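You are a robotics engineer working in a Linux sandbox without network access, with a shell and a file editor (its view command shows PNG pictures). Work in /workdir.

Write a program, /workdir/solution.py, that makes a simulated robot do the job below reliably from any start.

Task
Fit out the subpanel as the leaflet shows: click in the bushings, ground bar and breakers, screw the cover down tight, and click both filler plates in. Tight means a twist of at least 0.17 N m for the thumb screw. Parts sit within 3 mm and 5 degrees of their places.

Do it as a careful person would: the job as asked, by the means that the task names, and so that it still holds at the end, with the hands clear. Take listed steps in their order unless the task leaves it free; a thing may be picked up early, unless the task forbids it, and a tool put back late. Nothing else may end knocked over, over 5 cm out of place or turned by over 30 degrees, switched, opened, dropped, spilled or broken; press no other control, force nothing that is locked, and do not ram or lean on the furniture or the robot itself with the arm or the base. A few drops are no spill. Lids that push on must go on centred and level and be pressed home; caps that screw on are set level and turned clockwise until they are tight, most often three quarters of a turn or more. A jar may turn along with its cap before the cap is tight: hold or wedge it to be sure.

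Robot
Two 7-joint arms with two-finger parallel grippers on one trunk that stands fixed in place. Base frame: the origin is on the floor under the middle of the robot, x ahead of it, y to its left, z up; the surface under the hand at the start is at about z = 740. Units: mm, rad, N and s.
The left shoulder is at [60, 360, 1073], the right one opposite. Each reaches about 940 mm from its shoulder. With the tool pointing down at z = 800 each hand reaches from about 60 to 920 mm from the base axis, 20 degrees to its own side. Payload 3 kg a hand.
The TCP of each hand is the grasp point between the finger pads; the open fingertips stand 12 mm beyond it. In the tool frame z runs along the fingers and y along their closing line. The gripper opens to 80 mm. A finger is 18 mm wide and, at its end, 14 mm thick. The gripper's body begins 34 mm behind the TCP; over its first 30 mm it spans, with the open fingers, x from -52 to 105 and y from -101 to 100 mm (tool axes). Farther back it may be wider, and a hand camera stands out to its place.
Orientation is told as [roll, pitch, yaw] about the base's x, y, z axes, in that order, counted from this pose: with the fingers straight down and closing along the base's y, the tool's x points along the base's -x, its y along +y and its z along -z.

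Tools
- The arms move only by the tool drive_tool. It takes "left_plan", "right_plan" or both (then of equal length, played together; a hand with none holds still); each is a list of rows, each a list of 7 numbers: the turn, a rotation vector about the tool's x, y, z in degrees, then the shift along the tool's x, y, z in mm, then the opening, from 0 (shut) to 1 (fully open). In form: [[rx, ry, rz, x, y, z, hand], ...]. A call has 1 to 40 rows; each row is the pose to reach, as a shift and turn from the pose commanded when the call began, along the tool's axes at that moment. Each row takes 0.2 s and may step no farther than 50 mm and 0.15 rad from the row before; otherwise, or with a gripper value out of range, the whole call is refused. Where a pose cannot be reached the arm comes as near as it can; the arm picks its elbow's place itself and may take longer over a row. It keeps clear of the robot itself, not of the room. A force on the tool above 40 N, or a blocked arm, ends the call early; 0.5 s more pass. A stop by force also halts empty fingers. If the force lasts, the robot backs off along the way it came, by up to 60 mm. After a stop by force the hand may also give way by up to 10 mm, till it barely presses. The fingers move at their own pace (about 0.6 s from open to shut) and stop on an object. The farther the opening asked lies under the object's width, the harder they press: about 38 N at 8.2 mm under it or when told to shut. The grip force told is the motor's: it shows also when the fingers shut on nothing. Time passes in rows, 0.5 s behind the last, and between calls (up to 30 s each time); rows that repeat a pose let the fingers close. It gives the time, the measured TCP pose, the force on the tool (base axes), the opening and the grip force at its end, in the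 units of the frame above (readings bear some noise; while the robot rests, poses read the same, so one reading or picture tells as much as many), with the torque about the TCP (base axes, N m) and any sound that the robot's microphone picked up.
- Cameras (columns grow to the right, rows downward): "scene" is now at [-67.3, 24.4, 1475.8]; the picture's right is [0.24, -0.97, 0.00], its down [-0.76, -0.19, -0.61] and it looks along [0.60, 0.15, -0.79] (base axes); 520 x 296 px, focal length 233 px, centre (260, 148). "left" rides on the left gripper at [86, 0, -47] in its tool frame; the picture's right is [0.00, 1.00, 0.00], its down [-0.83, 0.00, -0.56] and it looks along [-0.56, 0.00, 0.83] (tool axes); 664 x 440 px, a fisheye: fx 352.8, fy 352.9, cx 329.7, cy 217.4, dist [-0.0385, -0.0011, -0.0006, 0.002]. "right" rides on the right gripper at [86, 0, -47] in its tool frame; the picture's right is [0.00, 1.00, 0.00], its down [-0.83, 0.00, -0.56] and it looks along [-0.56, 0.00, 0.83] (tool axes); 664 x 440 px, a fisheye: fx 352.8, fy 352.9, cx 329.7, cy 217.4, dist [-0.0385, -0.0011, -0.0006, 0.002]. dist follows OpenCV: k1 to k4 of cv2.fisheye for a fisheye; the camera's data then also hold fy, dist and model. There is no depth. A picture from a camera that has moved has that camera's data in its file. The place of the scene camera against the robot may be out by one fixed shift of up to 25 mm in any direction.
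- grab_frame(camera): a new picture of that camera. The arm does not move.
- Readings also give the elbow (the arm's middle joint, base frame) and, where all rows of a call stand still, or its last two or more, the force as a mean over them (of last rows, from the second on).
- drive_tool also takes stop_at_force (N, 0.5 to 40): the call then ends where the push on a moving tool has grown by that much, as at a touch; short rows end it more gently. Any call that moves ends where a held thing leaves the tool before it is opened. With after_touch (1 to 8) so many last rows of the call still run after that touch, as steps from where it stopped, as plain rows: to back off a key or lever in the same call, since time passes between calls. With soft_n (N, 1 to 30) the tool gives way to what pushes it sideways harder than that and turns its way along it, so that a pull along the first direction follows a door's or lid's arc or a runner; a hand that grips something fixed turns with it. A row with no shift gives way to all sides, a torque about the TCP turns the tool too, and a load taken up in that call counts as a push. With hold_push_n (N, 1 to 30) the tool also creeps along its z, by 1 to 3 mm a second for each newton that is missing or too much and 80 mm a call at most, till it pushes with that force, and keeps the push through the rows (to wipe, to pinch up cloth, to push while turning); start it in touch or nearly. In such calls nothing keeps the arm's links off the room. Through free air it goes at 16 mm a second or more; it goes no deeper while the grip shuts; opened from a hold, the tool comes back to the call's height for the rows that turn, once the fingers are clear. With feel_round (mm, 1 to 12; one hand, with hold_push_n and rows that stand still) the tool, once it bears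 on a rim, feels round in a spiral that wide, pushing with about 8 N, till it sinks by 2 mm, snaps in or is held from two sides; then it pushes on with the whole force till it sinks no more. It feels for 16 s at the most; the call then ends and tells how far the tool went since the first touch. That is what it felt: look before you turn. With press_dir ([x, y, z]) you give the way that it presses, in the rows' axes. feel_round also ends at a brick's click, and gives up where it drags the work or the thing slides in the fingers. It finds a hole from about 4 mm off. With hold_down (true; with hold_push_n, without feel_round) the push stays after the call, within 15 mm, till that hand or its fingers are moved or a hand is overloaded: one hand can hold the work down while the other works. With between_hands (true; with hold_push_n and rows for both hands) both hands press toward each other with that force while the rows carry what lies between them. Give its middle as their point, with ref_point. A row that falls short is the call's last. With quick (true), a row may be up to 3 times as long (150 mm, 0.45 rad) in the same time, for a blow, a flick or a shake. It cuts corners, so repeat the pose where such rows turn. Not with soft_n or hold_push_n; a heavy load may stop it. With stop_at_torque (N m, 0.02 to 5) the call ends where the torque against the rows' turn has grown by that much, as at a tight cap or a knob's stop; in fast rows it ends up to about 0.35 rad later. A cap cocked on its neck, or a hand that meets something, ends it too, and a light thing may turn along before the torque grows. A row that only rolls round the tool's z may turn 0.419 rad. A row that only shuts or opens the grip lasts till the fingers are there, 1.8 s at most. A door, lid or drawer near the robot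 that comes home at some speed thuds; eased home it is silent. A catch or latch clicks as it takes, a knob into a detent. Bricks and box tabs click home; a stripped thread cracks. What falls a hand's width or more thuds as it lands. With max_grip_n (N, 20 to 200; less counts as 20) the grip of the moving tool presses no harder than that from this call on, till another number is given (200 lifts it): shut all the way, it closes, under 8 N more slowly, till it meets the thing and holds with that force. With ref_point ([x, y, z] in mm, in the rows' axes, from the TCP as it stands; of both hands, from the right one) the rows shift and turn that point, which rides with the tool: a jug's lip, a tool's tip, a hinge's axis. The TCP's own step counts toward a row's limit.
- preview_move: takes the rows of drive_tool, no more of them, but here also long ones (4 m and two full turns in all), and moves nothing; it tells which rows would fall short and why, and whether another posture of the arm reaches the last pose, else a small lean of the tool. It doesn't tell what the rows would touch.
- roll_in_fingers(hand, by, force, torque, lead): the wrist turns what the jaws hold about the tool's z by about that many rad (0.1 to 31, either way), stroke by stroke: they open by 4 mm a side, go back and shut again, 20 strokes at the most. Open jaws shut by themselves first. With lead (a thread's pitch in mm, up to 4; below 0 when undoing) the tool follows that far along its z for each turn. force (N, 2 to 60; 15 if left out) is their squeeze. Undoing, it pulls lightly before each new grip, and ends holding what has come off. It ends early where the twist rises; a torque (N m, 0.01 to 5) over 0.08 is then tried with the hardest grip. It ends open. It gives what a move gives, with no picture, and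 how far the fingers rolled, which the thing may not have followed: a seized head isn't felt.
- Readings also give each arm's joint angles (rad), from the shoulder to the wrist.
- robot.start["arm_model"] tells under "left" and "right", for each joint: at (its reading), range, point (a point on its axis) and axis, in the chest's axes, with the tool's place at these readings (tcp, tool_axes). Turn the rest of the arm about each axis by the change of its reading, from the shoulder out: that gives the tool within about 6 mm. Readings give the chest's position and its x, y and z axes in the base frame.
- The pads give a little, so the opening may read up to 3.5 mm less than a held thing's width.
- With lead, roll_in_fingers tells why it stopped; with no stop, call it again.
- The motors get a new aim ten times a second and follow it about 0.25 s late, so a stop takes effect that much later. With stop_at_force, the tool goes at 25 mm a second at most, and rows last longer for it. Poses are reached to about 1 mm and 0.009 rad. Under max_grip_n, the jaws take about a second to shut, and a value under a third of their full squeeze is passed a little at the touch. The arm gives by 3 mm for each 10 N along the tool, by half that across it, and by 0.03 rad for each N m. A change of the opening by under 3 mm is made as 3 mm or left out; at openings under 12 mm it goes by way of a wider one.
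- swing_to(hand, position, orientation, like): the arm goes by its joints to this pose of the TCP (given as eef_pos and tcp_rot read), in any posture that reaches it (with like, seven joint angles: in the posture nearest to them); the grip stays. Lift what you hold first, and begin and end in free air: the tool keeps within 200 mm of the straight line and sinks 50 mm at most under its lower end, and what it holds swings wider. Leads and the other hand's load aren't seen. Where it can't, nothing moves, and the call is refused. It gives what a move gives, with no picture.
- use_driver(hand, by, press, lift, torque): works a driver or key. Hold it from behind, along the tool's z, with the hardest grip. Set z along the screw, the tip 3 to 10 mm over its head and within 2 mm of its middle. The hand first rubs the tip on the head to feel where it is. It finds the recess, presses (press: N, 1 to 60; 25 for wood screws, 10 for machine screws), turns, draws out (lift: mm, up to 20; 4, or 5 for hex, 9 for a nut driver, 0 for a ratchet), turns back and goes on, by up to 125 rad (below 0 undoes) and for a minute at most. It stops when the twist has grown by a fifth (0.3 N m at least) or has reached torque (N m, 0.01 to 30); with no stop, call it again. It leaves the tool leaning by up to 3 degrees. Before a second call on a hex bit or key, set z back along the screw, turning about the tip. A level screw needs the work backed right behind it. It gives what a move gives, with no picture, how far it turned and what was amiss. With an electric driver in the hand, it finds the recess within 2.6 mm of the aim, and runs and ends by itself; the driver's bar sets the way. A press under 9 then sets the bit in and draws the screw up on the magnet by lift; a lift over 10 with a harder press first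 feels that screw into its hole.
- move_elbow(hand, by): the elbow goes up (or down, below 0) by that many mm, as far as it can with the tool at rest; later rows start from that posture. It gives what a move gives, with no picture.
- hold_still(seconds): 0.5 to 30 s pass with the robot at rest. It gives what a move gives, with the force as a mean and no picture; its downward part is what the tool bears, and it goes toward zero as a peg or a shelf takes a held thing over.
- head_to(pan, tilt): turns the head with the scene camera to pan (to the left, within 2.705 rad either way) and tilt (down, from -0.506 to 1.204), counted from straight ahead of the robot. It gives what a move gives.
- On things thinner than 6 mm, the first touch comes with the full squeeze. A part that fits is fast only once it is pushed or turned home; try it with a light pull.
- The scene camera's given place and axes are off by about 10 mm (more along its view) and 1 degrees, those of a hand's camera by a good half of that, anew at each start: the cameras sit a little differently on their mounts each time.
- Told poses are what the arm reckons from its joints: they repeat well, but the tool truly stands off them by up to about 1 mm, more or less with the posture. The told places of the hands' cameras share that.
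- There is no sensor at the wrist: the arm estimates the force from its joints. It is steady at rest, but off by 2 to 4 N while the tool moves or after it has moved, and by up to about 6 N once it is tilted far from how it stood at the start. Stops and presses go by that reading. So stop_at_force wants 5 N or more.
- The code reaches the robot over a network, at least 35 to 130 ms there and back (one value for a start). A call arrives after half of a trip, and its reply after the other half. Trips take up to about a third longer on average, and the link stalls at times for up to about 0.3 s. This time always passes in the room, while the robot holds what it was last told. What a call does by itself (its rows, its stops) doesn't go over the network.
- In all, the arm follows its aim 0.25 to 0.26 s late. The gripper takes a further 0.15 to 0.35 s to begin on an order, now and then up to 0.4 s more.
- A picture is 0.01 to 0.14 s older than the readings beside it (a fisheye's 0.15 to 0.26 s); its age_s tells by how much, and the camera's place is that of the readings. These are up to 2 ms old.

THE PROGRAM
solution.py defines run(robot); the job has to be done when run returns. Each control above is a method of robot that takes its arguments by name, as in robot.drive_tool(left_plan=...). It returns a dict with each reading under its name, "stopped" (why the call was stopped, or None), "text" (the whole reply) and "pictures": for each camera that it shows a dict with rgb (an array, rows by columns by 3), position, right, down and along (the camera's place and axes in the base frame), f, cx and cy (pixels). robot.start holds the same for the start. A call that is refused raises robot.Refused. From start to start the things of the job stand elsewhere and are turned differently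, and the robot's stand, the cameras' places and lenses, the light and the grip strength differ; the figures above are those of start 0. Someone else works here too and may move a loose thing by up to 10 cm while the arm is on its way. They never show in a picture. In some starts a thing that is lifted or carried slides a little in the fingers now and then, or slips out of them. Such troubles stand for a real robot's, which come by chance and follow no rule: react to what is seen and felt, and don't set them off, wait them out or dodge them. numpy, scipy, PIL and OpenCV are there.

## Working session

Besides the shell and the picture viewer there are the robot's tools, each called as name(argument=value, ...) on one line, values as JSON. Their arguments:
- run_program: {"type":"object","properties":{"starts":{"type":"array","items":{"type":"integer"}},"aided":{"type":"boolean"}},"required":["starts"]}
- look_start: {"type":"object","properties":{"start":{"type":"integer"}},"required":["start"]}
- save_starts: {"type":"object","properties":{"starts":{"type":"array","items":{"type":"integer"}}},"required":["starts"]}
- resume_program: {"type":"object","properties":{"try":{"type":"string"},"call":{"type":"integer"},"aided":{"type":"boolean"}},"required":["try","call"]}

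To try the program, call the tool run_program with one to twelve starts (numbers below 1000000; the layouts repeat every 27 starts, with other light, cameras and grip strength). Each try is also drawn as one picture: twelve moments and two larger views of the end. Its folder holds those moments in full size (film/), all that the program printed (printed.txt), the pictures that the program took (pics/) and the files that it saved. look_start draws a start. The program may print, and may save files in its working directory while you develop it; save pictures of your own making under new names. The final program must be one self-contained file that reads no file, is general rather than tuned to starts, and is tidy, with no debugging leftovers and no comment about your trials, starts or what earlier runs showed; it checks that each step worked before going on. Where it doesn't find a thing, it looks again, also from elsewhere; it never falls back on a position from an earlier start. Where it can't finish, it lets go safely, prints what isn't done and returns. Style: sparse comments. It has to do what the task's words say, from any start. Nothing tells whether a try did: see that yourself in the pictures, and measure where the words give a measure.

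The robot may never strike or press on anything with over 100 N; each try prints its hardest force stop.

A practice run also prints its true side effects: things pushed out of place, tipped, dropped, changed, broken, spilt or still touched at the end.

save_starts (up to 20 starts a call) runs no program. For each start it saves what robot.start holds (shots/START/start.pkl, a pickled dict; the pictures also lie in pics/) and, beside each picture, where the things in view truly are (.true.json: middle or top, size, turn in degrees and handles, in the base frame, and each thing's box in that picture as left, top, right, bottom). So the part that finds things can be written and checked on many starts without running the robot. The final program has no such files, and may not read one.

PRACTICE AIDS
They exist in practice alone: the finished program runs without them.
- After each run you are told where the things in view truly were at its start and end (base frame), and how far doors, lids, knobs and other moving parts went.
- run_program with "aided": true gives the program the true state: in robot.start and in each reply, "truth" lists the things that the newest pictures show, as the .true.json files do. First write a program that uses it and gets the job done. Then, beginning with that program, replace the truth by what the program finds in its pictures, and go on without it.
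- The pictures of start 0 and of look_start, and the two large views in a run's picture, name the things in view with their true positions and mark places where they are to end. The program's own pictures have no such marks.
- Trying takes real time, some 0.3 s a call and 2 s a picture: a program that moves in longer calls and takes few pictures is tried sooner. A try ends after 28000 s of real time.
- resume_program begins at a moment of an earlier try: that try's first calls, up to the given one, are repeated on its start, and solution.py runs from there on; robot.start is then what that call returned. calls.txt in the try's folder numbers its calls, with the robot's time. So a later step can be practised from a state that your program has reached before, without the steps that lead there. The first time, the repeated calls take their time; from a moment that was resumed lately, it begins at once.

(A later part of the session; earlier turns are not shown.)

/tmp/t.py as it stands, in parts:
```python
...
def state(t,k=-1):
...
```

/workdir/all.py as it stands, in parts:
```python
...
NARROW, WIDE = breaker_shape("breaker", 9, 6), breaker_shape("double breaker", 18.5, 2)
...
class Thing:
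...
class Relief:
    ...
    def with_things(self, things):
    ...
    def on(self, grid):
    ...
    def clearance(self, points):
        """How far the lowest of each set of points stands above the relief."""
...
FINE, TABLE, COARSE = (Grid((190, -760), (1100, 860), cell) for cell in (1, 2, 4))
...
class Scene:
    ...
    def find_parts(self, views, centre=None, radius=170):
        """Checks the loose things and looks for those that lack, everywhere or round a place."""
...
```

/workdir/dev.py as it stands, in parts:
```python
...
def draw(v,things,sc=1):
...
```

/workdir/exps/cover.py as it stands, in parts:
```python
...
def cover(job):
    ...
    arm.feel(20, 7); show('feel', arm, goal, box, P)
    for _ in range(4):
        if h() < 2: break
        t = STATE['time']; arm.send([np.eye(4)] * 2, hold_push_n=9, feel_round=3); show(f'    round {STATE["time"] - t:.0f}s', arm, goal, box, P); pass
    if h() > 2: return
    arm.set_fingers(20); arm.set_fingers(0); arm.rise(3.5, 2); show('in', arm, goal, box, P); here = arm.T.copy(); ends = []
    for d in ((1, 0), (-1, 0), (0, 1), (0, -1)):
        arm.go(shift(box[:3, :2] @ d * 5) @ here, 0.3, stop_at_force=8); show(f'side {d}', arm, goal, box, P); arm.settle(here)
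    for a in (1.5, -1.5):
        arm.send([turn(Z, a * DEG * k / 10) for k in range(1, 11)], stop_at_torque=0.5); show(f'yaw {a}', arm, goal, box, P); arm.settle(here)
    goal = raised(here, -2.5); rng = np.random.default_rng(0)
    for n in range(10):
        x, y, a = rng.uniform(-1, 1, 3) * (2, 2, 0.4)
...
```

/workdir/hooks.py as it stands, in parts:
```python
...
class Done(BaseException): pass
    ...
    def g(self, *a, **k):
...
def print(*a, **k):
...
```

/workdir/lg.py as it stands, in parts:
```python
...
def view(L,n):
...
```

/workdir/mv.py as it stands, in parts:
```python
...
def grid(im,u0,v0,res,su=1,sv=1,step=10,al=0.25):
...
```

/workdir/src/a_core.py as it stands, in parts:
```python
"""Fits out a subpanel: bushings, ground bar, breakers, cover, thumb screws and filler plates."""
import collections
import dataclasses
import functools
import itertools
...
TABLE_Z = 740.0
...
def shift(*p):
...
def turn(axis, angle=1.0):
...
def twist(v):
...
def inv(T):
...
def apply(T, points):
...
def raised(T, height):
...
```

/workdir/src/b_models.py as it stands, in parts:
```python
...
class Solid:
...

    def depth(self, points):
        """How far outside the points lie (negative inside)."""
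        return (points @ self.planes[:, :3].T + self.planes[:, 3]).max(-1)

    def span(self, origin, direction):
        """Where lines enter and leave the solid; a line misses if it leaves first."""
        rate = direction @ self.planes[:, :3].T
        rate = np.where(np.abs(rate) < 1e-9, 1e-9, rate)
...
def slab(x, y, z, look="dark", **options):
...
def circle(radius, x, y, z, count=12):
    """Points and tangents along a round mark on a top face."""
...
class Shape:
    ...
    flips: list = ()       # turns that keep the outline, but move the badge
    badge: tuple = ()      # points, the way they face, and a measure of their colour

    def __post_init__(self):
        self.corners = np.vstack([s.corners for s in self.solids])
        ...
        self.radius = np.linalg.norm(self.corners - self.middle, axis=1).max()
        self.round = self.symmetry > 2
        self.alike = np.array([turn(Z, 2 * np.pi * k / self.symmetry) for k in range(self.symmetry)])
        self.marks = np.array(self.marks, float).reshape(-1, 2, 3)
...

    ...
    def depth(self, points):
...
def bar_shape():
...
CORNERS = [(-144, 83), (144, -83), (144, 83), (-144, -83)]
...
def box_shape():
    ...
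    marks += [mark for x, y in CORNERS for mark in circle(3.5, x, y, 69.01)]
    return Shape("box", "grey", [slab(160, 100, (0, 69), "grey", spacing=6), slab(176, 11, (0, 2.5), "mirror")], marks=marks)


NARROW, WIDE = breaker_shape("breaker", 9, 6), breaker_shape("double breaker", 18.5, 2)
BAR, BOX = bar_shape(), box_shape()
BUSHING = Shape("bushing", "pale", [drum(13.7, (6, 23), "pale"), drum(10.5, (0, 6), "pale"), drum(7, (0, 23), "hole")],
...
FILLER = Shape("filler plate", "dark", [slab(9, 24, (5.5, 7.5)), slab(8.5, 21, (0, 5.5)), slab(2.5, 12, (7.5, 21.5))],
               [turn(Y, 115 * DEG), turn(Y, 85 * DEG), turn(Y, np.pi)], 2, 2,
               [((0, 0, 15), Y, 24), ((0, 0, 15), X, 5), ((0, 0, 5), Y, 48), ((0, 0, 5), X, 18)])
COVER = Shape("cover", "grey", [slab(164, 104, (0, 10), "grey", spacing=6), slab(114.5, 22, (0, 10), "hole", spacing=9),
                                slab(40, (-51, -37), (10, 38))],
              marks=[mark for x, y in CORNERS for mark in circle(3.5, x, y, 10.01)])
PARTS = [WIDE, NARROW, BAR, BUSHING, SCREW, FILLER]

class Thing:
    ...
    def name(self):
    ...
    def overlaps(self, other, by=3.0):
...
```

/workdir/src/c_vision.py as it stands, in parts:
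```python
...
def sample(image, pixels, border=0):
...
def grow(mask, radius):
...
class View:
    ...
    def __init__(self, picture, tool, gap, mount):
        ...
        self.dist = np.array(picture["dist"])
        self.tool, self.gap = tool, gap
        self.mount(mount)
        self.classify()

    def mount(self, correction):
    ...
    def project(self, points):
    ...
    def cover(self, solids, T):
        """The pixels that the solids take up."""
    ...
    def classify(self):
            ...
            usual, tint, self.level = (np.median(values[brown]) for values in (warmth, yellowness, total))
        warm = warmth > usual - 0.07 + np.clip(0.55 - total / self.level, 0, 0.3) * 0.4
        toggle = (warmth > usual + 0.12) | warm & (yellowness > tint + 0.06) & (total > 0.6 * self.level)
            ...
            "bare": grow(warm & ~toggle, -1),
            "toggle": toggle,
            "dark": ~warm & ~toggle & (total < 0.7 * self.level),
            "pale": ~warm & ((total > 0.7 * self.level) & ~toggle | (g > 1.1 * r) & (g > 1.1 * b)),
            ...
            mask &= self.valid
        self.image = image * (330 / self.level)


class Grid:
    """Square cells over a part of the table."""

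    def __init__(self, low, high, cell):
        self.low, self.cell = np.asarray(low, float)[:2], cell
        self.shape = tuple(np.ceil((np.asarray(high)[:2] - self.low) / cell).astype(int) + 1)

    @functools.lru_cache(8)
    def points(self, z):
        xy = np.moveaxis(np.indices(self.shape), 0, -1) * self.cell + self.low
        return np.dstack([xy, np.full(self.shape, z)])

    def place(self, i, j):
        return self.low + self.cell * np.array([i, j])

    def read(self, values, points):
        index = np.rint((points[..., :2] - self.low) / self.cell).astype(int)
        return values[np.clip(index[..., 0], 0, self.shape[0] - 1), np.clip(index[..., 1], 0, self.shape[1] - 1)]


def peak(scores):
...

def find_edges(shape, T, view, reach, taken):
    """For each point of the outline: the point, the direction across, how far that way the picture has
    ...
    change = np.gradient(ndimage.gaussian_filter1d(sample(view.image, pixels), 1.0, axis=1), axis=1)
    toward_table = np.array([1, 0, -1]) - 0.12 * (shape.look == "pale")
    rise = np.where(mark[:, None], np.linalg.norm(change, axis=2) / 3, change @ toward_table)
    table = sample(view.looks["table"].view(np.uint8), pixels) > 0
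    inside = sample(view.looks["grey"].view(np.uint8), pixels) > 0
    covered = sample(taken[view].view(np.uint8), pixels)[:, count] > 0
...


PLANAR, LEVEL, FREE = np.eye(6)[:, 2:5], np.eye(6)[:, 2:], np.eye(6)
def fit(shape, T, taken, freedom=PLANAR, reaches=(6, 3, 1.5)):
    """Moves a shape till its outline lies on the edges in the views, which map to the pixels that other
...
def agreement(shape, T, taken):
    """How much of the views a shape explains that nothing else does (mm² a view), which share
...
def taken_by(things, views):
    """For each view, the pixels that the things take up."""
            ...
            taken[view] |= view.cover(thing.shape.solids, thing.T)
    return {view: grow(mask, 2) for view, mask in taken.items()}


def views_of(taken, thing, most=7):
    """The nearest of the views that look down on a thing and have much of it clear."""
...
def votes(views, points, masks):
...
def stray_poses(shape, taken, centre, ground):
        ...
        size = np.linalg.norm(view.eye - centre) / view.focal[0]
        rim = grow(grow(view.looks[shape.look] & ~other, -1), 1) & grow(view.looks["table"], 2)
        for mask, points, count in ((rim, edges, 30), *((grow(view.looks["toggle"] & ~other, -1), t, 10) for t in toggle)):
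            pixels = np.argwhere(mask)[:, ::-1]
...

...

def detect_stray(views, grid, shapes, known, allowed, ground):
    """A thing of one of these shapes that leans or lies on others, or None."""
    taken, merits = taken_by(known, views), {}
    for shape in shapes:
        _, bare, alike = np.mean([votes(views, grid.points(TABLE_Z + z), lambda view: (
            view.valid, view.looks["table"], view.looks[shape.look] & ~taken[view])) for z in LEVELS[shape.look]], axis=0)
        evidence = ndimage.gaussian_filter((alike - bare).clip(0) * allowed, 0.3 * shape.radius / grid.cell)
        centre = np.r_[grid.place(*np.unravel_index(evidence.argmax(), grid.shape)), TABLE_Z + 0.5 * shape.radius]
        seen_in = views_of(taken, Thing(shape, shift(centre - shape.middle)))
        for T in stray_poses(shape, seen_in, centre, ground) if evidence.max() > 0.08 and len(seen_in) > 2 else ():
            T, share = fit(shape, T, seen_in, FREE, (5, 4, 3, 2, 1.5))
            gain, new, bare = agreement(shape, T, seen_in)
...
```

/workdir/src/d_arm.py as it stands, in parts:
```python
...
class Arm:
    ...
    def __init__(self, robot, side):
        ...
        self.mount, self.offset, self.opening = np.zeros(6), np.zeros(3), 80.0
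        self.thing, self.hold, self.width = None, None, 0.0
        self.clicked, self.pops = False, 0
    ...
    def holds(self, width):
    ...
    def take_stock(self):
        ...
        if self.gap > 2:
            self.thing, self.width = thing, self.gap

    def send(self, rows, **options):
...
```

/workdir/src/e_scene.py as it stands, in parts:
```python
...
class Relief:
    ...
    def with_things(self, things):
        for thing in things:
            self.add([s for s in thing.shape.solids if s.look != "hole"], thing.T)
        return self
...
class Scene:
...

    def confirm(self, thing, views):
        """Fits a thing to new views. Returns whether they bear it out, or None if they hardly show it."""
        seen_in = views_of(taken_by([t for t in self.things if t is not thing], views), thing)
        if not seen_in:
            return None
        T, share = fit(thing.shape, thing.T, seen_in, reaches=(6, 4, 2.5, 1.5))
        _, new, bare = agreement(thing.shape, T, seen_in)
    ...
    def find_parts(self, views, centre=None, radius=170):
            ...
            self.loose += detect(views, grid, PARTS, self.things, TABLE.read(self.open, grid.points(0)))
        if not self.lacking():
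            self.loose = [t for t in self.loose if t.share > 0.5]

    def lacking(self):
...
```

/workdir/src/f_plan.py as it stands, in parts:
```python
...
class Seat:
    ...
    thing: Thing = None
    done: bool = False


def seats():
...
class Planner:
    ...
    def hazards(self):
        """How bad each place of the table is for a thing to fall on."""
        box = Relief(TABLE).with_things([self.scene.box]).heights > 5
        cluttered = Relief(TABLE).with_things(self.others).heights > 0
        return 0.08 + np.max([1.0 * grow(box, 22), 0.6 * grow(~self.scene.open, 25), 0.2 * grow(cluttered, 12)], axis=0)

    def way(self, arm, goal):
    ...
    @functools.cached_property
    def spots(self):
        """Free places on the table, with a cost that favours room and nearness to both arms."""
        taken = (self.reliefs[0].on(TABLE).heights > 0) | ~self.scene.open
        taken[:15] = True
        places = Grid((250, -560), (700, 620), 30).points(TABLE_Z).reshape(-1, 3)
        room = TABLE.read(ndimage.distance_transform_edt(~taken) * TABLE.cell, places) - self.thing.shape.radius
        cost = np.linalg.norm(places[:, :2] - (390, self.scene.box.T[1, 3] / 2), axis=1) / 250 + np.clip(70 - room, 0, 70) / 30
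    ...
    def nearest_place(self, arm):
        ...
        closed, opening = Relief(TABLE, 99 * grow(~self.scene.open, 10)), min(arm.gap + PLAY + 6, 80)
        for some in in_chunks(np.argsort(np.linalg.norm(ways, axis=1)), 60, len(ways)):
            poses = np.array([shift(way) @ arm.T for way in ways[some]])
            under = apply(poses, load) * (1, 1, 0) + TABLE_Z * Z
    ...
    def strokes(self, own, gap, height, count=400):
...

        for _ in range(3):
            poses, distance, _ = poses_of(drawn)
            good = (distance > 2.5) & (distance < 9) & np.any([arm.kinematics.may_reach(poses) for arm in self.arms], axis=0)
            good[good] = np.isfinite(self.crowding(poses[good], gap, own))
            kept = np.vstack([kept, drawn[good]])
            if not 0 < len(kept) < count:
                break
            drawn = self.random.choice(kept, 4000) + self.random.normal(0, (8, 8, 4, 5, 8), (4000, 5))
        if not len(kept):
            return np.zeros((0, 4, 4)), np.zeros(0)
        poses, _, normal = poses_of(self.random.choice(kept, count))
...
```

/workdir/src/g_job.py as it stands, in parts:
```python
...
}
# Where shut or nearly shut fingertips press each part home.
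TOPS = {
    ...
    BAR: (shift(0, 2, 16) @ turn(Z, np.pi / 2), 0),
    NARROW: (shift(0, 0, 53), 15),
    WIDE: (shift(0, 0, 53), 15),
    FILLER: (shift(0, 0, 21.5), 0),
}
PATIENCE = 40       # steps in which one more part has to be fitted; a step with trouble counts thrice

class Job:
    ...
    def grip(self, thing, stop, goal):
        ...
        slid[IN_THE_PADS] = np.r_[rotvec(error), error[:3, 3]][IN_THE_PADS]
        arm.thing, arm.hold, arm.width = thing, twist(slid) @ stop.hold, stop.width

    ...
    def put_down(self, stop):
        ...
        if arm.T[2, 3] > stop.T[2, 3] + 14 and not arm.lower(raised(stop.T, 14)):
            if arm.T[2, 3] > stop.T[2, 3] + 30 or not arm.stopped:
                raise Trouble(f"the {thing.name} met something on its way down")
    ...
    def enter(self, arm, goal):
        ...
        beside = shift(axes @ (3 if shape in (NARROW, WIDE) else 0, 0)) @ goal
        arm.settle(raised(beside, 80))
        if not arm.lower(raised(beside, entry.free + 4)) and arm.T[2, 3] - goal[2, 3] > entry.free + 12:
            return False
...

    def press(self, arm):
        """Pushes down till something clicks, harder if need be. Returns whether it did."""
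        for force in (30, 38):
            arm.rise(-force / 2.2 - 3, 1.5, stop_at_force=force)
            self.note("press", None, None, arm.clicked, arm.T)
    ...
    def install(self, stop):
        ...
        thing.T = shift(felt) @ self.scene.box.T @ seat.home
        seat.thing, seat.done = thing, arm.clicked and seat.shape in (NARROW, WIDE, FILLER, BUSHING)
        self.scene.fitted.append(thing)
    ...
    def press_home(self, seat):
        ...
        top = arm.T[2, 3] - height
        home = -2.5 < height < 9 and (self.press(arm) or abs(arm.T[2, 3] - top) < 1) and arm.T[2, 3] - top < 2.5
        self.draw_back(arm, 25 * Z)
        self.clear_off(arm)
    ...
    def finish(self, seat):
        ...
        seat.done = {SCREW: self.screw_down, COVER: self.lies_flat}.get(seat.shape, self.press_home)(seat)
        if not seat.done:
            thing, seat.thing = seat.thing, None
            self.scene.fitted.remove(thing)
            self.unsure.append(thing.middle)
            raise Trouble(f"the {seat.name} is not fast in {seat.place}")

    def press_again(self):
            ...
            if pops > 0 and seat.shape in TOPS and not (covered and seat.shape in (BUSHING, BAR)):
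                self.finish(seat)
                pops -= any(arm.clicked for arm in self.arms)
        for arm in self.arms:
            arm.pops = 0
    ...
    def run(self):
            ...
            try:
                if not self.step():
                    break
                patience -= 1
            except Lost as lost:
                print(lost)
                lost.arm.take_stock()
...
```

View /tmp/a.png

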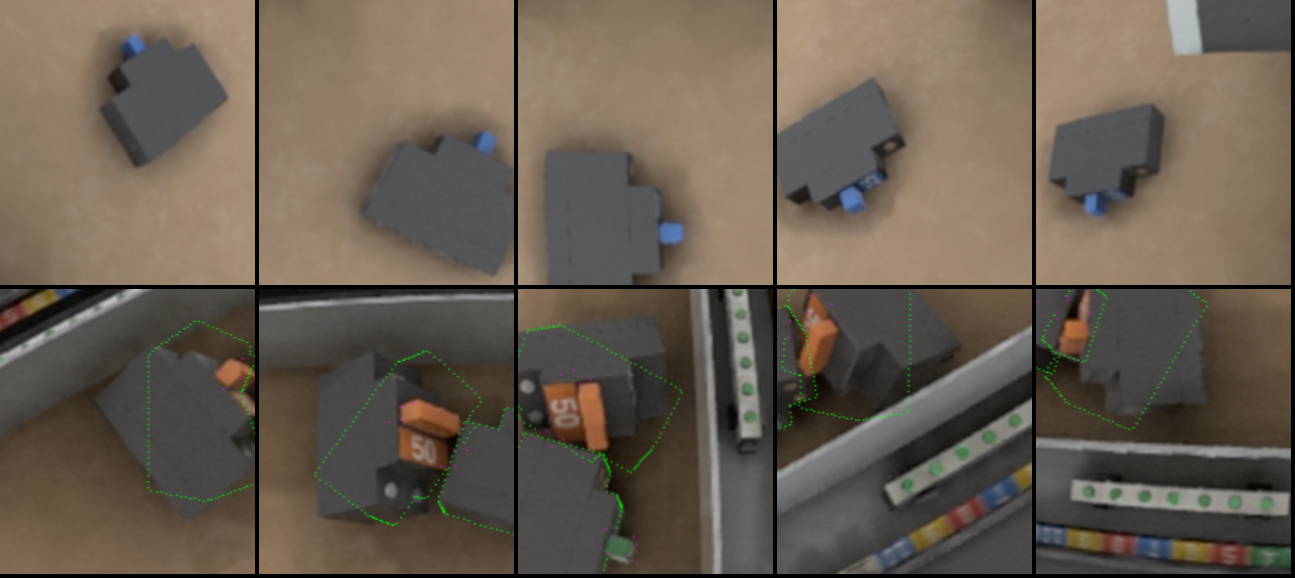

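```bash
cd /workdir && cat > /tmp/a.py <<'E'
exec(open('/tmp/t.py').read())
sc,arms,groups,L=state('029_start93',-1)
def crop(v,im,p,r=95):
    u=np.array([663,439])-v.project(p); return cv2.resize(cv2.getRectSubPix(im,(2*r,2*r),tuple(map(float,u))),(270,270))
sc.loose=[t for t in sc.loose if t.name!='orange double breaker']
vs=[view(L,n) for n in range(95,100)]; c=np.array([430,30,740.]); sc.find_parts(vs,c)
taken=taken_by(sc.things,vs); g=sc.fixed.on(FINE).with_things(sc.things)
P=stray_poses(WIDE,taken,np.array([435,3,765.]),g)
T,sh=max((fit(WIDE,T,taken,FREE,(8,8,6,5,4,3,2,1.5)) for T in P),key=lambda a:a[1]); t=Thing(WIDE,T)
print(T[2,:3],t.middle,sh,g.clearance(apply(T,WIDE.skin)),apply(T,WIDE.corners)[:,2].min(),agreement(WIDE,T,taken))
rows=[[crop(v,draw(v,[t]+[k for k in sc.loose if np.linalg.norm(k.middle-c)<150]),t.middle) for v in vs]]
rows.append([crop(v,np.ascontiguousarray((np.dstack([v.looks['dark']*200+taken[v]*55,v.looks['table']*150,v.looks['toggle']*255]).astype(np.uint8))[::-1,::-1]),t.middle) for v in vs])
cv2.imwrite('/tmp/a.png',stack(rows))
E
export OMP_NUM_THREADS=1 OPENBLAS_NUM_THREADS=1; python /tmp/a.py
```

```text
[0.85 0.   0.53] [435.46   2.   772.89] 0.4893520616221115 -0.4011360590933464 739.5988639409067 (np.float64(4429.7759821445925), np.float64(0.9031121956352434), np.float64(0.011363452708469841))
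```

View /tmp/a.png

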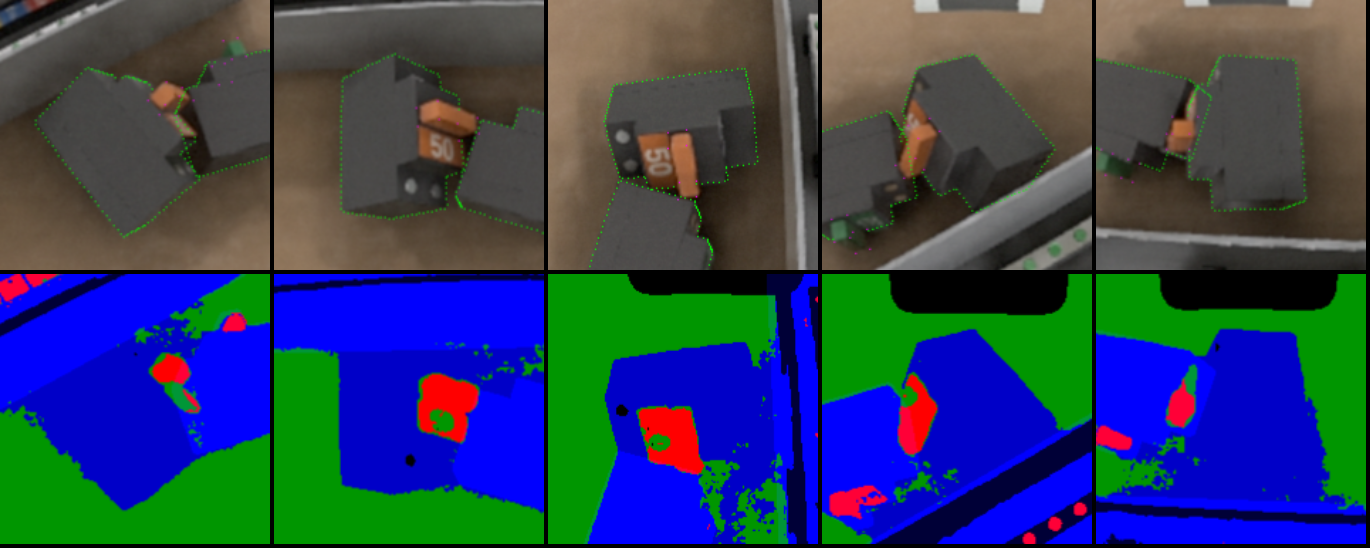

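```bash
cd /workdir && python - <<'E'
p='src/c_vision.py'; s=open(p).read()
s=s.replace('''        rim = grow(grow(view.looks[shape.look] & ~other, -1), 1) & grow(view.looks["table"], 2)
''','''        slopes = np.gradient(cv2.GaussianBlur(view.image @ toward_table(shape), (0, 0), 1.2))
        rim = cv2.Canny(*(np.int16(100 * slope) for slope in slopes[::-1]), 120, 240, L2gradient=True) > 0
        rim &= grow(view.looks[shape.look], 2) & view.valid & ~other & ~grow(view.looks["toggle"], 5)
''')
s=s.replace('''    toward_table = np.array([1, 0, -1]) - 0.12 * (shape.look == "pale")
''','').replace("change @ toward_table)","change @ toward_table(shape))")
s=s.replace('''def find_edges(''','''def toward_table(shape):
    """The change of colour from a shape to the table."""
    return np.array([1, 0, -1]) - 0.12 * (shape.look == "pale")


def find_edges(''')
s=s.replace('''            "toggle": toggle,
''','''            "brownish": (warmth > usual - 0.08) & ~toggle,
            "toggle": toggle,
''').replace('''    table = sample(view.looks["table"].view(np.uint8), pixels) > 0
''','''    table = sample(view.looks["brownish"].view(np.uint8), pixels) > 0
''')
open(p,'w').write(s)
E
cat > /tmp/a.py <<'E'
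exec(open('/tmp/t.py').read())
sc,arms,groups,L=state('029_start93',-1)
for n0 in (73,95,122):
    sc.loose=[t for t in sc.loose if t.name!='orange double breaker']
    vs=[view(L,n) for n in range(n0,n0+5)]; c=np.array([430,30,740.]); DEBUG=0
    sc.find_parts(vs,c); print([(t.name,t.middle,t.share) for t in sc.loose if np.linalg.norm(t.middle-c)<200])
    DEBUG=1; grid=Grid(c-170,c+170,3); t0=time.time()
    t=detect_stray(vs,grid,[WIDE],sc.things,TABLE.read(sc.open,grid.points(0)),sc.fixed.on(FINE).with_things(sc.things)); DEBUG=0
    print(time.time()-t0, t and (t.name,t.middle,t.share))
E
export OMP_NUM_THREADS=1 OPENBLAS_NUM_THREADS=1; python /tmp/a.py
```

```text
[('green double breaker', array([423.99, -69.81, 758.5 ]), np.float64(0.6240786240786241)), ('blue breaker', array([339.76, 190.72, 749.  ]), np.float64(0.8817427385892116))]
    double breaker [-0.83 -0.01  0.55] [435.     2.18 772.75] 0.83 3941 0.92 0.01
    double breaker [0.83 0.01 0.55] [435.     2.17 772.75] 0.83 3940 0.92 0.01
    double breaker [-0.84 -0.    0.55] [435.     2.16 772.67] 0.82 3939 0.92 0.01
    double breaker [0.83 0.01 0.55] [434.99   2.19 772.78] 0.83 3943 0.92 0.01
    double breaker [-0.61  0.03  0.8 ] [435.89   2.31 776.54] 0.35 3599 0.85 0.01
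    double breaker [-0.76 -0.02  0.65] [434.8    2.82 777.  ] 0.69 3760 0.89 0.01
    double breaker [-0.71 -0.02  0.7 ] [434.8    3.42 779.57] 0.62 3618 0.87 0.02
    double breaker [0.84 0.   0.54] [435.01   2.1  772.44] 0.82 3945 0.92 0.01
2.114138603210449 ('orange double breaker', array([434.99,   2.19, 772.78]), np.float64(0.8278688524590164))
[('green double breaker', array([424.29, -69.87, 758.5 ]), np.float64(0.6923076923076923)), ('blue breaker', array([340.26, 190.57, 749.  ]), np.float64(0.8892128279883382)), ('double breaker', array([434.48,  15.8 , 773.  ]), np.float64(0.3380706287683032))]
    double breaker [-0.81  0.01 -0.58] [445.74 -13.96 784.92] 0.1 192 0.31 0.12
    double breaker [-0.71  0.09 -0.7 ] [450.79 -14.6  795.11] 0.04 165 0.32 0.12
    double breaker [-0.75 -0.19 -0.64] [445.62 -12.18 794.08] 0.05 140 0.31 0.13
    double breaker [-0.55 -0.17 -0.82] [445.08 -20.13 788.04] 0.03 228 0.36 0.13
    double breaker [-0.92 -0.04 -0.39] [450.    -2.58 794.38] 0.05 121 0.26 0.1
    double breaker [-0.61  0.38 -0.69] [441.12 -21.27 787.46] 0.04 -11 0.33 0.17
    double breaker [ 0.78  0.24 -0.58] [444.39  -9.17 794.28] 0.04 215 0.33 0.12
    double breaker [-0.86  0.16 -0.48] [438.16 -13.83 795.55] 0.04 -450 0.23 0.21
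2.134052038192749 None
[('green double breaker', array([424.29, -69.86, 758.5 ]), np.float64(0.6649864288483909)), ('blue breaker', array([340.29, 190.56, 749.  ]), np.float64(0.9044943820224719)), ('double breaker', array([434.1 ,  15.73, 773.  ]), np.float64(0.3311965811965812))]
    double breaker [-0.81  0.06 -0.58] [435.82 -11.72 790.17] 0.07 -295 0.26 0.19
    double breaker [-0.7  -0.05 -0.71] [445.67 -11.98 800.66] 0.04 -267 0.27 0.19
    double breaker [-0.87 -0.35 -0.35] [449.57   1.2  782.99] 0.06 321 0.25 0.06
    double breaker [-0.92 -0.14 -0.35] [441.1   -4.1  796.14] 0.05 -156 0.28 0.17
    double breaker [-0.63  0.41 -0.66] [445.81 -14.68 793.07] 0.02 -68 0.26 0.15
    double breaker [-0.57  0.12 -0.81] [447.97 -17.09 792.07] 0.04 59 0.32 0.15
    double breaker [-0.92 -0.09 -0.39] [451.15  -8.62 796.25] 0.08 -93 0.24 0.14
    double breaker [-0.65  0.12 -0.75] [454.44 -11.02 808.15] 0.04 -225 0.27 0.18
2.130599021911621 None
```

```bash
cd /workdir && cat > /tmp/a.py <<'E'
exec(open('/tmp/t.py').read())
ims=[]
for t,ns in (('029_start90',(113,115)),('029_start83',(86,88))):
    sc,arms,groups,L=state(t,-1)
    for n in ns:
        v=view(L,n); ims.append(ortho(v,sc.box.T@shift(0,0,71),(-175,175),(-115,115),2,20))
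        tot=v.image.sum(2); f=lambda *p: int(sample(tot,v.project(apply(sc.box.T,np.array([p],float))))[0])
        print(t,n,'cover',f(0,70,71),f(130,0,71),f(-130,0,71),f(100,-70,71),'near screw',f(128,83,71),f(144,67,71),'handle',f(0,-44,99),'screws',f(144,83,88),f(-144,83,88),f(-144,-83,88),'brk',f(-60,14,81))
cv2.imwrite('/tmp/a.png',stack([ims[:2],ims[2:]]))
E
python /tmp/a.py
```

```text
029_start90 113 cover 584 397 354 406 near screw 266 275 handle 169 screws 168 169 166 brk 138
029_start90 115 cover 522 423 361 421 near screw 251 299 handle 179 screws 182 518 229 brk 139
029_start83 86 cover 581 430 382 431 near screw 452 444 handle 670 screws 327 190 170 brk 146
029_start83 88 cover 544 416 104 397 near screw 442 0 handle 168 screws 0 440 187 brk 262
```

View /tmp/a.png

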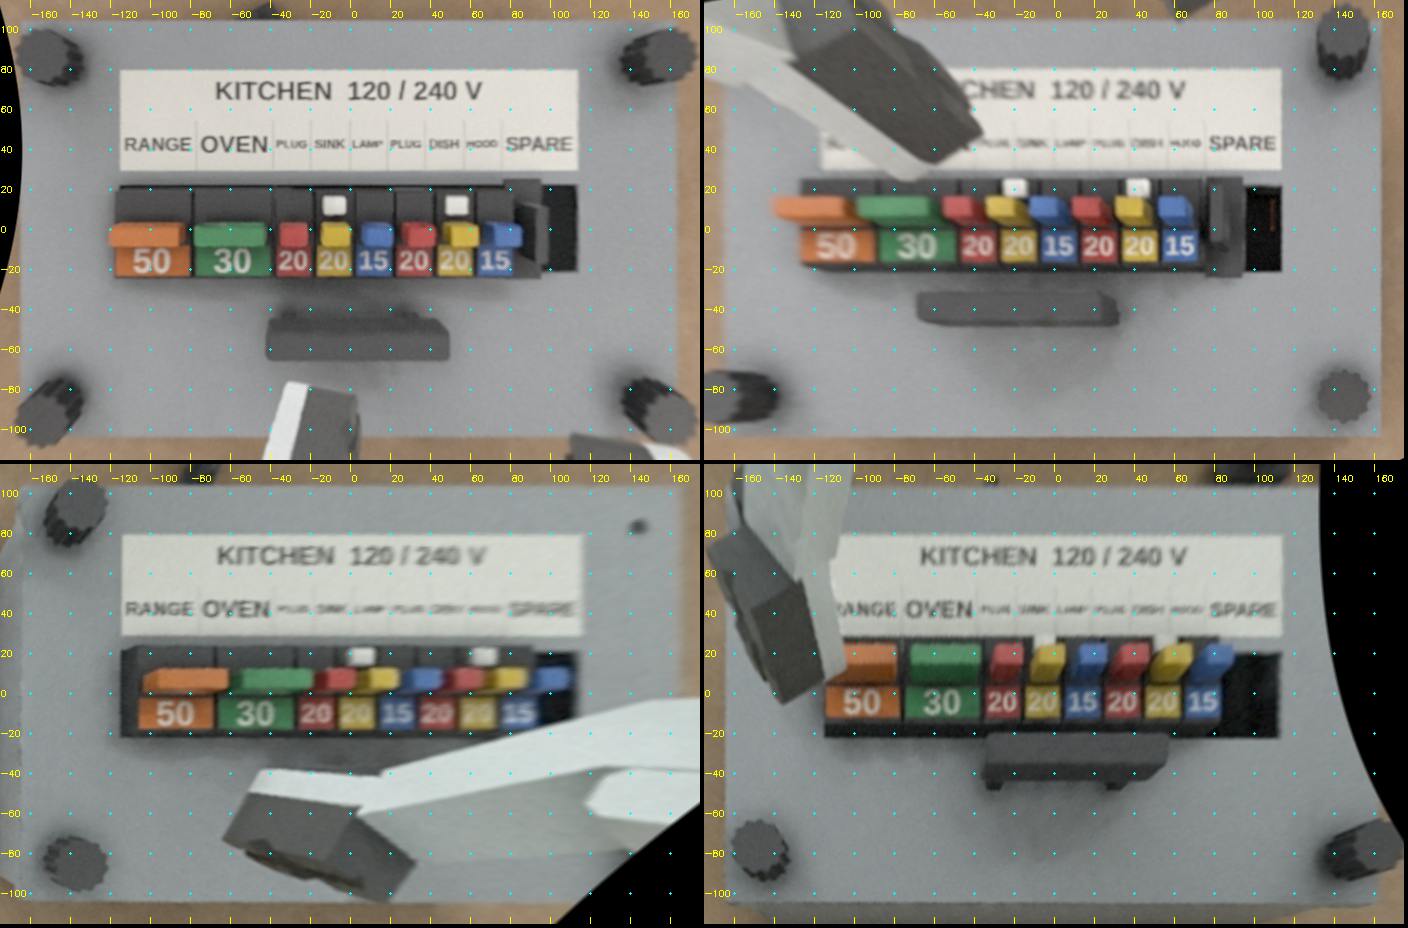

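```bash
cd /workdir && python - <<'E'
def edit(p,*pairs):
    s=open(p).read()
    for a,b in pairs:
        assert s.count(a)==1,(p,a,s.count(a)); s=s.replace(a,b)
    open(p,'w').write(s)
edit('src/a_core.py',("import collections\n","import collections\nimport copy\n"))
edit('src/b_models.py',
("""    badge: tuple = ()      # points, the way they face, and a measure of their colour
""","""    badge: tuple = ()      # points, the way they face, and a measure of their colour
    body: list = ()        # its solids in more detail, beginning with the one that things may fall on
"""),
("""        self.round = self.symmetry > 2
""","""        self.round, self.body = self.symmetry > 2, self.body or self.solids
"""),
("""    return Shape("box", "grey", [slab(160, 100, (0, 69), "grey", spacing=6), slab(176, 11, (0, 2.5), "mirror")], marks=marks)
""","""    ears = slab(176, 11, (0, 2.5), "mirror")
    body = [slab(160, 100, (0, 10.5), "plain"), slab(121, 43, (0, 35), "plain"), slab(60, (-84, -66), (0, 24), "plain"), ears,
            slab(116, (-56, -43), (0, 27)), *(slab((x * 156, x * 160), 100, (0, 69)) for x in (-1, 1)),
            *(slab(160, (y * 96, y * 100), (0, 69)) for y in (-1, 1)),
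            *(slab((x * 129, x * 160), (y * 68, y * 100), (60, 69)) for x in (-1, 1) for y in (-1, 1))]
    return Shape("box", "grey", [slab(160, 100, (0, 69), "grey", spacing=6), ears], marks=marks, body=body)


def cover_shape():
    slot, handle = slab(114.5, 22, (0, 10), "hole", spacing=9), slab(40, (-51, -37), (10, 38))
    return Shape("cover", "grey", [slab(164, 104, (0, 10), "grey", spacing=6), slot, handle],
                 marks=[mark for x, y in CORNERS for mark in circle(3.5, x, y, 10.01)],
                 body=[slab(164, 104, (0, 10), "plain"), slot, handle, slab(116, (28, 81), (9, 10), "pale")])
"""),
("BAR, BOX = bar_shape(), box_shape()","BAR, BOX, COVER = bar_shape(), box_shape(), cover_shape()"),
("""COVER = Shape("cover", "grey", [slab(164, 104, (0, 10), "grey", spacing=6), slab(114.5, 22, (0, 10), "hole", spacing=9),
                                slab(40, (-51, -37), (10, 38))],
              marks=[mark for x, y in CORNERS for mark in circle(3.5, x, y, 10.01)])
""",""),
("""    def depth(self, points):
        return self.shape.depth(apply(inv(self.T), points))
""","""    def depth(self, points):
        return self.shape.depth(apply(inv(self.T), points))

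    def spans(self, point):
        \"\"\"Whether a point lies over or in the box or the cover.\"\"\"
        return np.all(np.abs(apply(inv(self.T), point)[:2]) < (164, 104))
"""))
edit('src/c_vision.py',
("""        self.tool, self.gap = tool, gap
        self.mount(mount)
""","""        self.tool, self.gap, self.plain = tool, gap, np.False_
        self.mount(mount)
"""),
("""        self.image = image * (330 / self.level)
""","""        self.image = image * (330 / self.level)

    def against(self, ground, things, look):
        \"\"\"A copy in which the plain parts of the cover or of the box's inside pass for table.\"\"\"
        body = ground.shape.body
        level = apply(ground.T, body[0].corners)[:, 2].max()
        details = self.cover([s for s in body if s.look != "plain" and (s.look != "pale" or look == "pale")], ground.T)
        for thing in things:
            if thing is not ground and (thing.middle - self.eye) @ self.T[:3, 2] > 30:
                details |= self.cover([s for s in thing.shape.solids if apply(thing.T, s.corners)[:, 2].max() > level], thing.T)
        plain = self.cover(body[:1], ground.T) & ~grow(details, 2) & self.valid
        if plain.sum() < 500:
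            return self
        total = self.image.sum(2)
        usual = np.median(total[plain])
        weight = (usual + 160 - total) / 120 if look == "pale" else (total / usual - 0.42) / 0.35
        weight = (weight.clip(0, 1) * plain * ~self.looks["toggle"])[..., None]
        view = copy.copy(self)
        view.rgb = self.rgb + weight * (self.brown - self.rgb)
        view.plain = self.plain | plain
        view.classify()
        return view
"""),
("""        warm = warmth > usual - 0.07""","""        self.brown = self.level / 3 * (1 + np.array([1.55, 0, -1.55]) * usual + np.array([-0.5, 1, -0.5]) * tint)
        warm = warmth > usual - 0.07"""),
("""    return {view: grow(mask, 2) for view, mask in taken.items()}""","""    return {view: grow(mask, 2) & ~view.plain for view, mask in taken.items()}"""),
("""def detect_stray(views, grid, shapes, known, allowed, ground):
    \"\"\"A thing of one of these shapes that leans or lies on others, or None.\"\"\"
    taken, merits = taken_by(known, views), {}
    for shape in shapes:
        _, bare, alike = np.mean([votes(views, grid.points(TABLE_Z + z), lambda view: (
            view.valid, view.looks["table"], view.looks[shape.look] & ~taken[view])) for z in LEVELS[shape.look]], axis=0)
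        evidence = ndimage.gaussian_filter((alike - bare).clip(0) * allowed, 0.3 * shape.radius / grid.cell)
        centre = np.r_[grid.place(*np.unravel_index(evidence.argmax(), grid.shape)), TABLE_Z + 0.5 * shape.radius]
        seen_in = views_of(taken, Thing(shape, shift(centre - shape.middle)))
        for T in stray_poses(shape, seen_in, centre, ground) if evidence.max() > 0.08 and len(seen_in) > 2 else ():
""","""def detect_stray(views, grid, shape, known, allowed, ground):
    \"\"\"A thing of this shape that leans, or lies on something, or None.\"\"\"
    taken, merits = taken_by(known, views), {}
    floor = ndimage.gaussian_filter(ground.grid.read(ground.heights, grid.points(0)), 1.5)
    points = grid.points(TABLE_Z) + (floor + min(0.4 * shape.radius, 15))[..., None] * Z
    _, bare, alike = votes(views, points, lambda view: (view.valid, view.looks["table"], view.looks[shape.look] & ~taken[view]))
    evidence = ndimage.gaussian_filter((alike - bare).clip(0) * allowed, 0.3 * shape.radius / grid.cell)
    for _ in range(2):
        centre, likely = points[np.unravel_index(evidence.argmax(), grid.shape)], evidence.max() > 0.06
        evidence[np.linalg.norm((points - centre)[..., :2], axis=2) < 1.5 * shape.radius] = 0
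        seen_in = views_of(taken, Thing(shape, shift(centre - shape.middle)))
        for T in stray_poses(shape, seen_in, centre, ground) if likely and len(seen_in) > 2 else ():
"""))
edit('src/e_scene.py',
("for s in thing.shape.solids if s.look != \"hole\"]","for s in thing.shape.body if s.look != \"hole\"]"),
("""        seen_in = views_of(taken_by([t for t in self.things if t is not thing], views), thing)
        if not seen_in:
            return None
""","""        others = [t for t in self.things if t is not thing]
        if any(t.spans(thing.middle) for t in others if t.shape in (BOX, COVER)):
            views = self.backed(views, others, thing.shape.look)
        seen_in = views_of(taken_by(others, views), thing)
        if not seen_in:
            return None
"""),
("""    def confirm(self, thing, views):""","""    def backed(self, views, things, look):
        \"\"\"The views with the cover, and the open box, as ground for things of a look to stand out from.\"\"\"
        covered = any(t.shape is COVER for t in self.fitted)
        for ground in things:
            if ground.shape is COVER or ground.shape is BOX and look == "pale" and not covered:
                views = [view.against(ground, things, look) for view in views]
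        return views

    def confirm(self, thing, views):"""),
("""        if not self.lacking():
            self.loose = [t for t in self.loose if t.share > 0.5]
""","""        for shape in PARTS if centre is not None else ():
            if any(name.split()[-1] == shape.name.split()[-1] and ("double" in name) == (shape is WIDE) for name in self.lacking()):
                self.find_stray(views, Grid(low, high, 3), shape)
        if not self.lacking():
            self.loose = [t for t in self.loose if t.share > 0.5]

    def find_stray(self, views, grid, shape):
        sure = [t for t in self.things if t.share > 0.5]
        stray = detect_stray(self.backed(views, sure, shape.look), grid, shape, sure, TABLE.read(self.open, grid.points(0)),
                             self.fixed.on(FINE).with_things(sure))
        if stray:
            rivals = [t for t in self.loose if t.share <= 0.5 and t.overlaps(stray)]
            if all(t.share < stray.share for t in rivals):
                self.loose = [t for t in self.loose if t not in rivals] + [stray]
"""))
edit('src/d_arm.py',
("self.thing, self.hold, self.width = None, None, 0.0","self.thing, self.hold, self.width, self.dangling = None, None, 0.0, False"),
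("self.thing, self.width = thing, self.gap","self.thing, self.width, self.dangling = thing, self.gap, True"))
edit('src/f_plan.py',
("""        box = Relief(TABLE).with_things([self.scene.box]).heights > 5
        cluttered = Relief(TABLE).with_things(self.others).heights > 0
        return 0.08 + np.max([1.0 * grow(box, 22), 0.6 * grow(~self.scene.open, 25), 0.2 * grow(cluttered, 12)], axis=0)
""","""        box = Relief(TABLE).with_things([self.scene.box]).heights > 5
        cluttered = Relief(TABLE).with_things(self.others).heights > 0
        return 0.08 + np.max([1.0 * grow(box, 22), 0.6 * grow(~self.scene.open, 25), 0.25 * grow(cluttered, 15)], axis=0)
"""),
("""        for some in in_chunks(np.argsort(np.linalg.norm(ways, axis=1)), 60, len(ways)):
""","""        room = TABLE.read(self.room, ways + apply(arm.T, load).mean(0)) - self.thing.shape.radius
        for some in in_chunks(np.argsort(np.linalg.norm(ways, axis=1) + 3 * np.clip(25 - room, 0, 60)), 60, len(ways)):
"""),
("""    def spots(self):
        \"\"\"Free places on the table, with a cost that favours room and nearness to both arms.\"\"\"
        taken = (self.reliefs[0].on(TABLE).heights > 0) | ~self.scene.open
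        taken[:15] = True
""","""    def room(self):
        \"\"\"How far each place on the table is from anything.\"\"\"
        taken = (self.reliefs[0].on(TABLE).heights > 0) | ~self.scene.open
        taken[:15] = True
        return ndimage.distance_transform_edt(~taken) * TABLE.cell

    @functools.cached_property
    def spots(self):
        \"\"\"Free places on the table, with a cost that favours room and nearness to both arms.\"\"\"
"""),
("TABLE.read(ndimage.distance_transform_edt(~taken) * TABLE.cell, places)","TABLE.read(self.room, places)"),
("""    done: bool = False
""","""    done: bool = False
    tries: int = 0      # at making the thing in it fast
"""))
edit('src/g_job.py',
("""# Where shut or nearly shut fingertips press each part home.""","""# Where fingertips press each part home, and their gap. On a breaker one finger bears, clear of its controls."""),
("""    NARROW: (shift(0, 0, 53), 15),
    WIDE: (shift(0, 0, 53), 15),
    FILLER: (shift(0, 0, 21.5), 0),""","""    NARROW: (shift(0, 9, 55.5), 31),
    WIDE: (shift(0, 9, 55.5), 31),
    FILLER: (shift(0, 0, 22.3), 0),"""),
("arm.thing, arm.hold, arm.width = thing, twist(slid) @ stop.hold, stop.width","arm.thing, arm.hold, arm.width, arm.dangling = thing, twist(slid) @ stop.hold, stop.width, False"),
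("if arm.T[2, 3] > stop.T[2, 3] + 30 or not arm.stopped:","if arm.T[2, 3] > stop.T[2, 3] + 30 and not arm.dangling or not arm.stopped:"),
("        arm.settle(raised(beside, 80))\n","        arm.go(raised(beside, 80), 25)\n"),
("""    def press(self, arm):
        \"\"\"Pushes down till something clicks, harder if need be. Returns whether it did.\"\"\"
        for force in (30, 38):
""","""    def press(self, arm, forces=(30, 36)):
        \"\"\"Pushes down till something clicks, harder if need be. Returns whether it did.\"\"\"
        for force in forces:
"""),
("""        seat.thing, seat.done = thing, arm.clicked""","""        seat.tries, seat.thing, seat.done = 0, thing, arm.clicked"""),
("""        home = -2.5 < height < 9 and (self.press(arm) or abs(arm.T[2, 3] - top) < 1) and arm.T[2, 3] - top < 2.5
""","""        if -3 < height < 9:
            self.press(arm, (30,) if seat.done else (30, 36))
        home = abs(arm.T[2, 3] - top) < (3 if arm.clicked or seat.done else 1)
"""),
("""        for _ in range(3):
            arm.read(self.robot.roll_in_fingers(hand=arm.side, by=20, torque=0.22, lead=1.0))
            self.note("roll", None, None, arm.text[:300], arm.T)
            if arm.stopped:
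                break
        arm.set_fingers(0)
        arm.send([turn(Z, 0.03 * k) for k in range(1, 21)], stop_at_torque=0.35)
        tight = arm.holds(24) and bool(arm.stopped)
        self.note("twist", None, None, arm.text[:900], arm.T)
""","""        for _ in range(4):
            arm.read(self.robot.roll_in_fingers(hand=arm.side, by=20, torque=0.22, lead=1.0))
            if arm.stopped:
                break
        tight = "torque asked" in (arm.stopped or "")
        self.note("roll", None, None, (arm.stopped, arm.T[2, 3] - stop.T[2, 3]), arm.T)
        arm.set_fingers(0)
        tight &= arm.holds(24)
        arm.send([turn(Z, 0.03 * k) for k in range(1, 16)], stop_at_torque=0.35)
        self.note("twist", None, None, (arm.stopped, arm.gap, [l for l in arm.text.splitlines() if arm.side + "_wrist_torque" in l]), arm.T)
"""),
("""        if not seat.done:
            thing, seat.thing = seat.thing, None
            self.scene.fitted.remove(thing)
            self.unsure.append(thing.middle)
            raise""","""        seat.tries = 0 if seat.done else seat.tries + 1
        if seat.tries > 1:
            thing, seat.thing = seat.thing, None
            self.scene.fitted.remove(thing)
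            self.unsure.append(thing.middle)
        if not seat.done:
            raise"""),
("""                self.finish(seat)
                pops -= any(arm.clicked for arm in self.arms)
""","""                self.arms[0].clicked = self.arms[1].clicked = False
                self.finish(seat)
                pops -= any(arm.clicked for arm in self.arms)
"""),
("""            try:
                if not self.step():
                    break
                patience -= 1
""","""            try:
                searches = self.searches
                if not self.step():
                    break
                patience -= 1 + 7 * (self.searches - searches)
"""),
("has to be fitted; a step with trouble counts thrice","has to be fitted; troubles and searches count for more"))
E
grep -n "roll_in_fingers stopped" runs/029_start83/full.txt | head -2; python - <<'E'
import pickle
E
grep -n "def main\|def run" exps/*.py | head; cat exps/cover.py | head -30
```

```text
231:      [930] roll_in_fingers stopped: the twist at the wrist rose to the torque asked for [ 506.4 -113.1  832.7]
288:      [970] roll_in_fingers stopped: the twist at the wrist rose to the torque asked for [672.9 172.9 831. ]
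exps/cover.py:51:def main(job):
exps/swing.py:2:def run(robot):
exps/tol.py:51:def main(job):

def where(arm, goal, box, point):
    """offset of a part's point from where the goal has it, box axes; rotation"""
    d = box[:3, :3].T @ (apply(arm.T, point) - apply(goal, point))
    return d, box[:3, :3].T @ rotvec(arm.T @ inv(goal)) / DEG
def show(tag, arm, goal, box, point):
    d, r = where(arm, goal, box, point)
    print(f'[{STATE["calls"]}]', tag, d, r, 'F', box[:3, :3].T @ arm.force, round(arm.gap, 1), (arm.stopped or '')[:70])
def take(job):
    group = job.groups[0]; thing, stop, _ = choose(job.scene, job.arms, group); arm = stop.arm
    while not job.pick(thing, stop):
        thing, stop, _ = choose(job.scene, job.arms, group); arm = stop.arm
    seat = job.planner().to_seat(arm, arm.hold, arm.width, group)
    job.travel(arm, seat.before, seat.q)
    return arm, thing, seat
def felt(): return ' '.join(l for l in STATE['text'].splitlines() if 'feel' in l or 'felt' in l or 'touch' in l)[:200]
def breaker(job):
    arm, thing, seat = take(job); box, goal = job.scene.box.T, seat.T; P = arm.hold[:3, 3]
    off = lambda x, y: shift(box[:3, :2] @ (x, y)) @ goal
    arm.settle(raised(off(3, 0), 72)); arm.lower(raised(off(3, 0), 20))
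    for x, y in [(3, 0), (2.2, 0), (1.5, 0), (0.8, 0), (0, 0), (-0.6, 0), (0.5, -2.2), (0.5, -1.5), (0.5, -0.8), (0.5, 0.8), (0.5, 1.5), (0.5, 2.2)]:
        arm.settle(raised(off(x, y), 20)); show(f'at {x} {y}', arm, goal, box, P); arm.feel(24, 7); show('    feel', arm, goal, box, P); arm.rise(20 - where(arm, goal, box, P)[0][2] + 6, 5)
    for x, y in [(2.5, 0), (2, 2), (2, -2), (0.5, 2.2), (0.5, -2.2), (3, 1)]:
        arm.settle(raised(off(x, y), 20)); arm.feel(24, 7); show(f'at {x} {y}', arm, goal, box, P); t = STATE['time']
        arm.send([np.eye(4)] * 2, hold_push_n=9, feel_round=3); show(f'    round {STATE["time"] - t:.0f}s', arm, goal, box, P); pass
        if arm.clicked: break
        arm.rise(20 - where(arm, goal, box, P)[0][2] + 6, 5)
def cover(job):
    arm, thing, seat = take(job); box, goal = job.scene.box.T, seat.T; P = arm.hold[:3, 3]
    off = lambda x, y, a=0: shift(box[:3, :2] @ (x, y)) @ about(box[:3, 3], turn(Z, a * DEG)) @ goal
```

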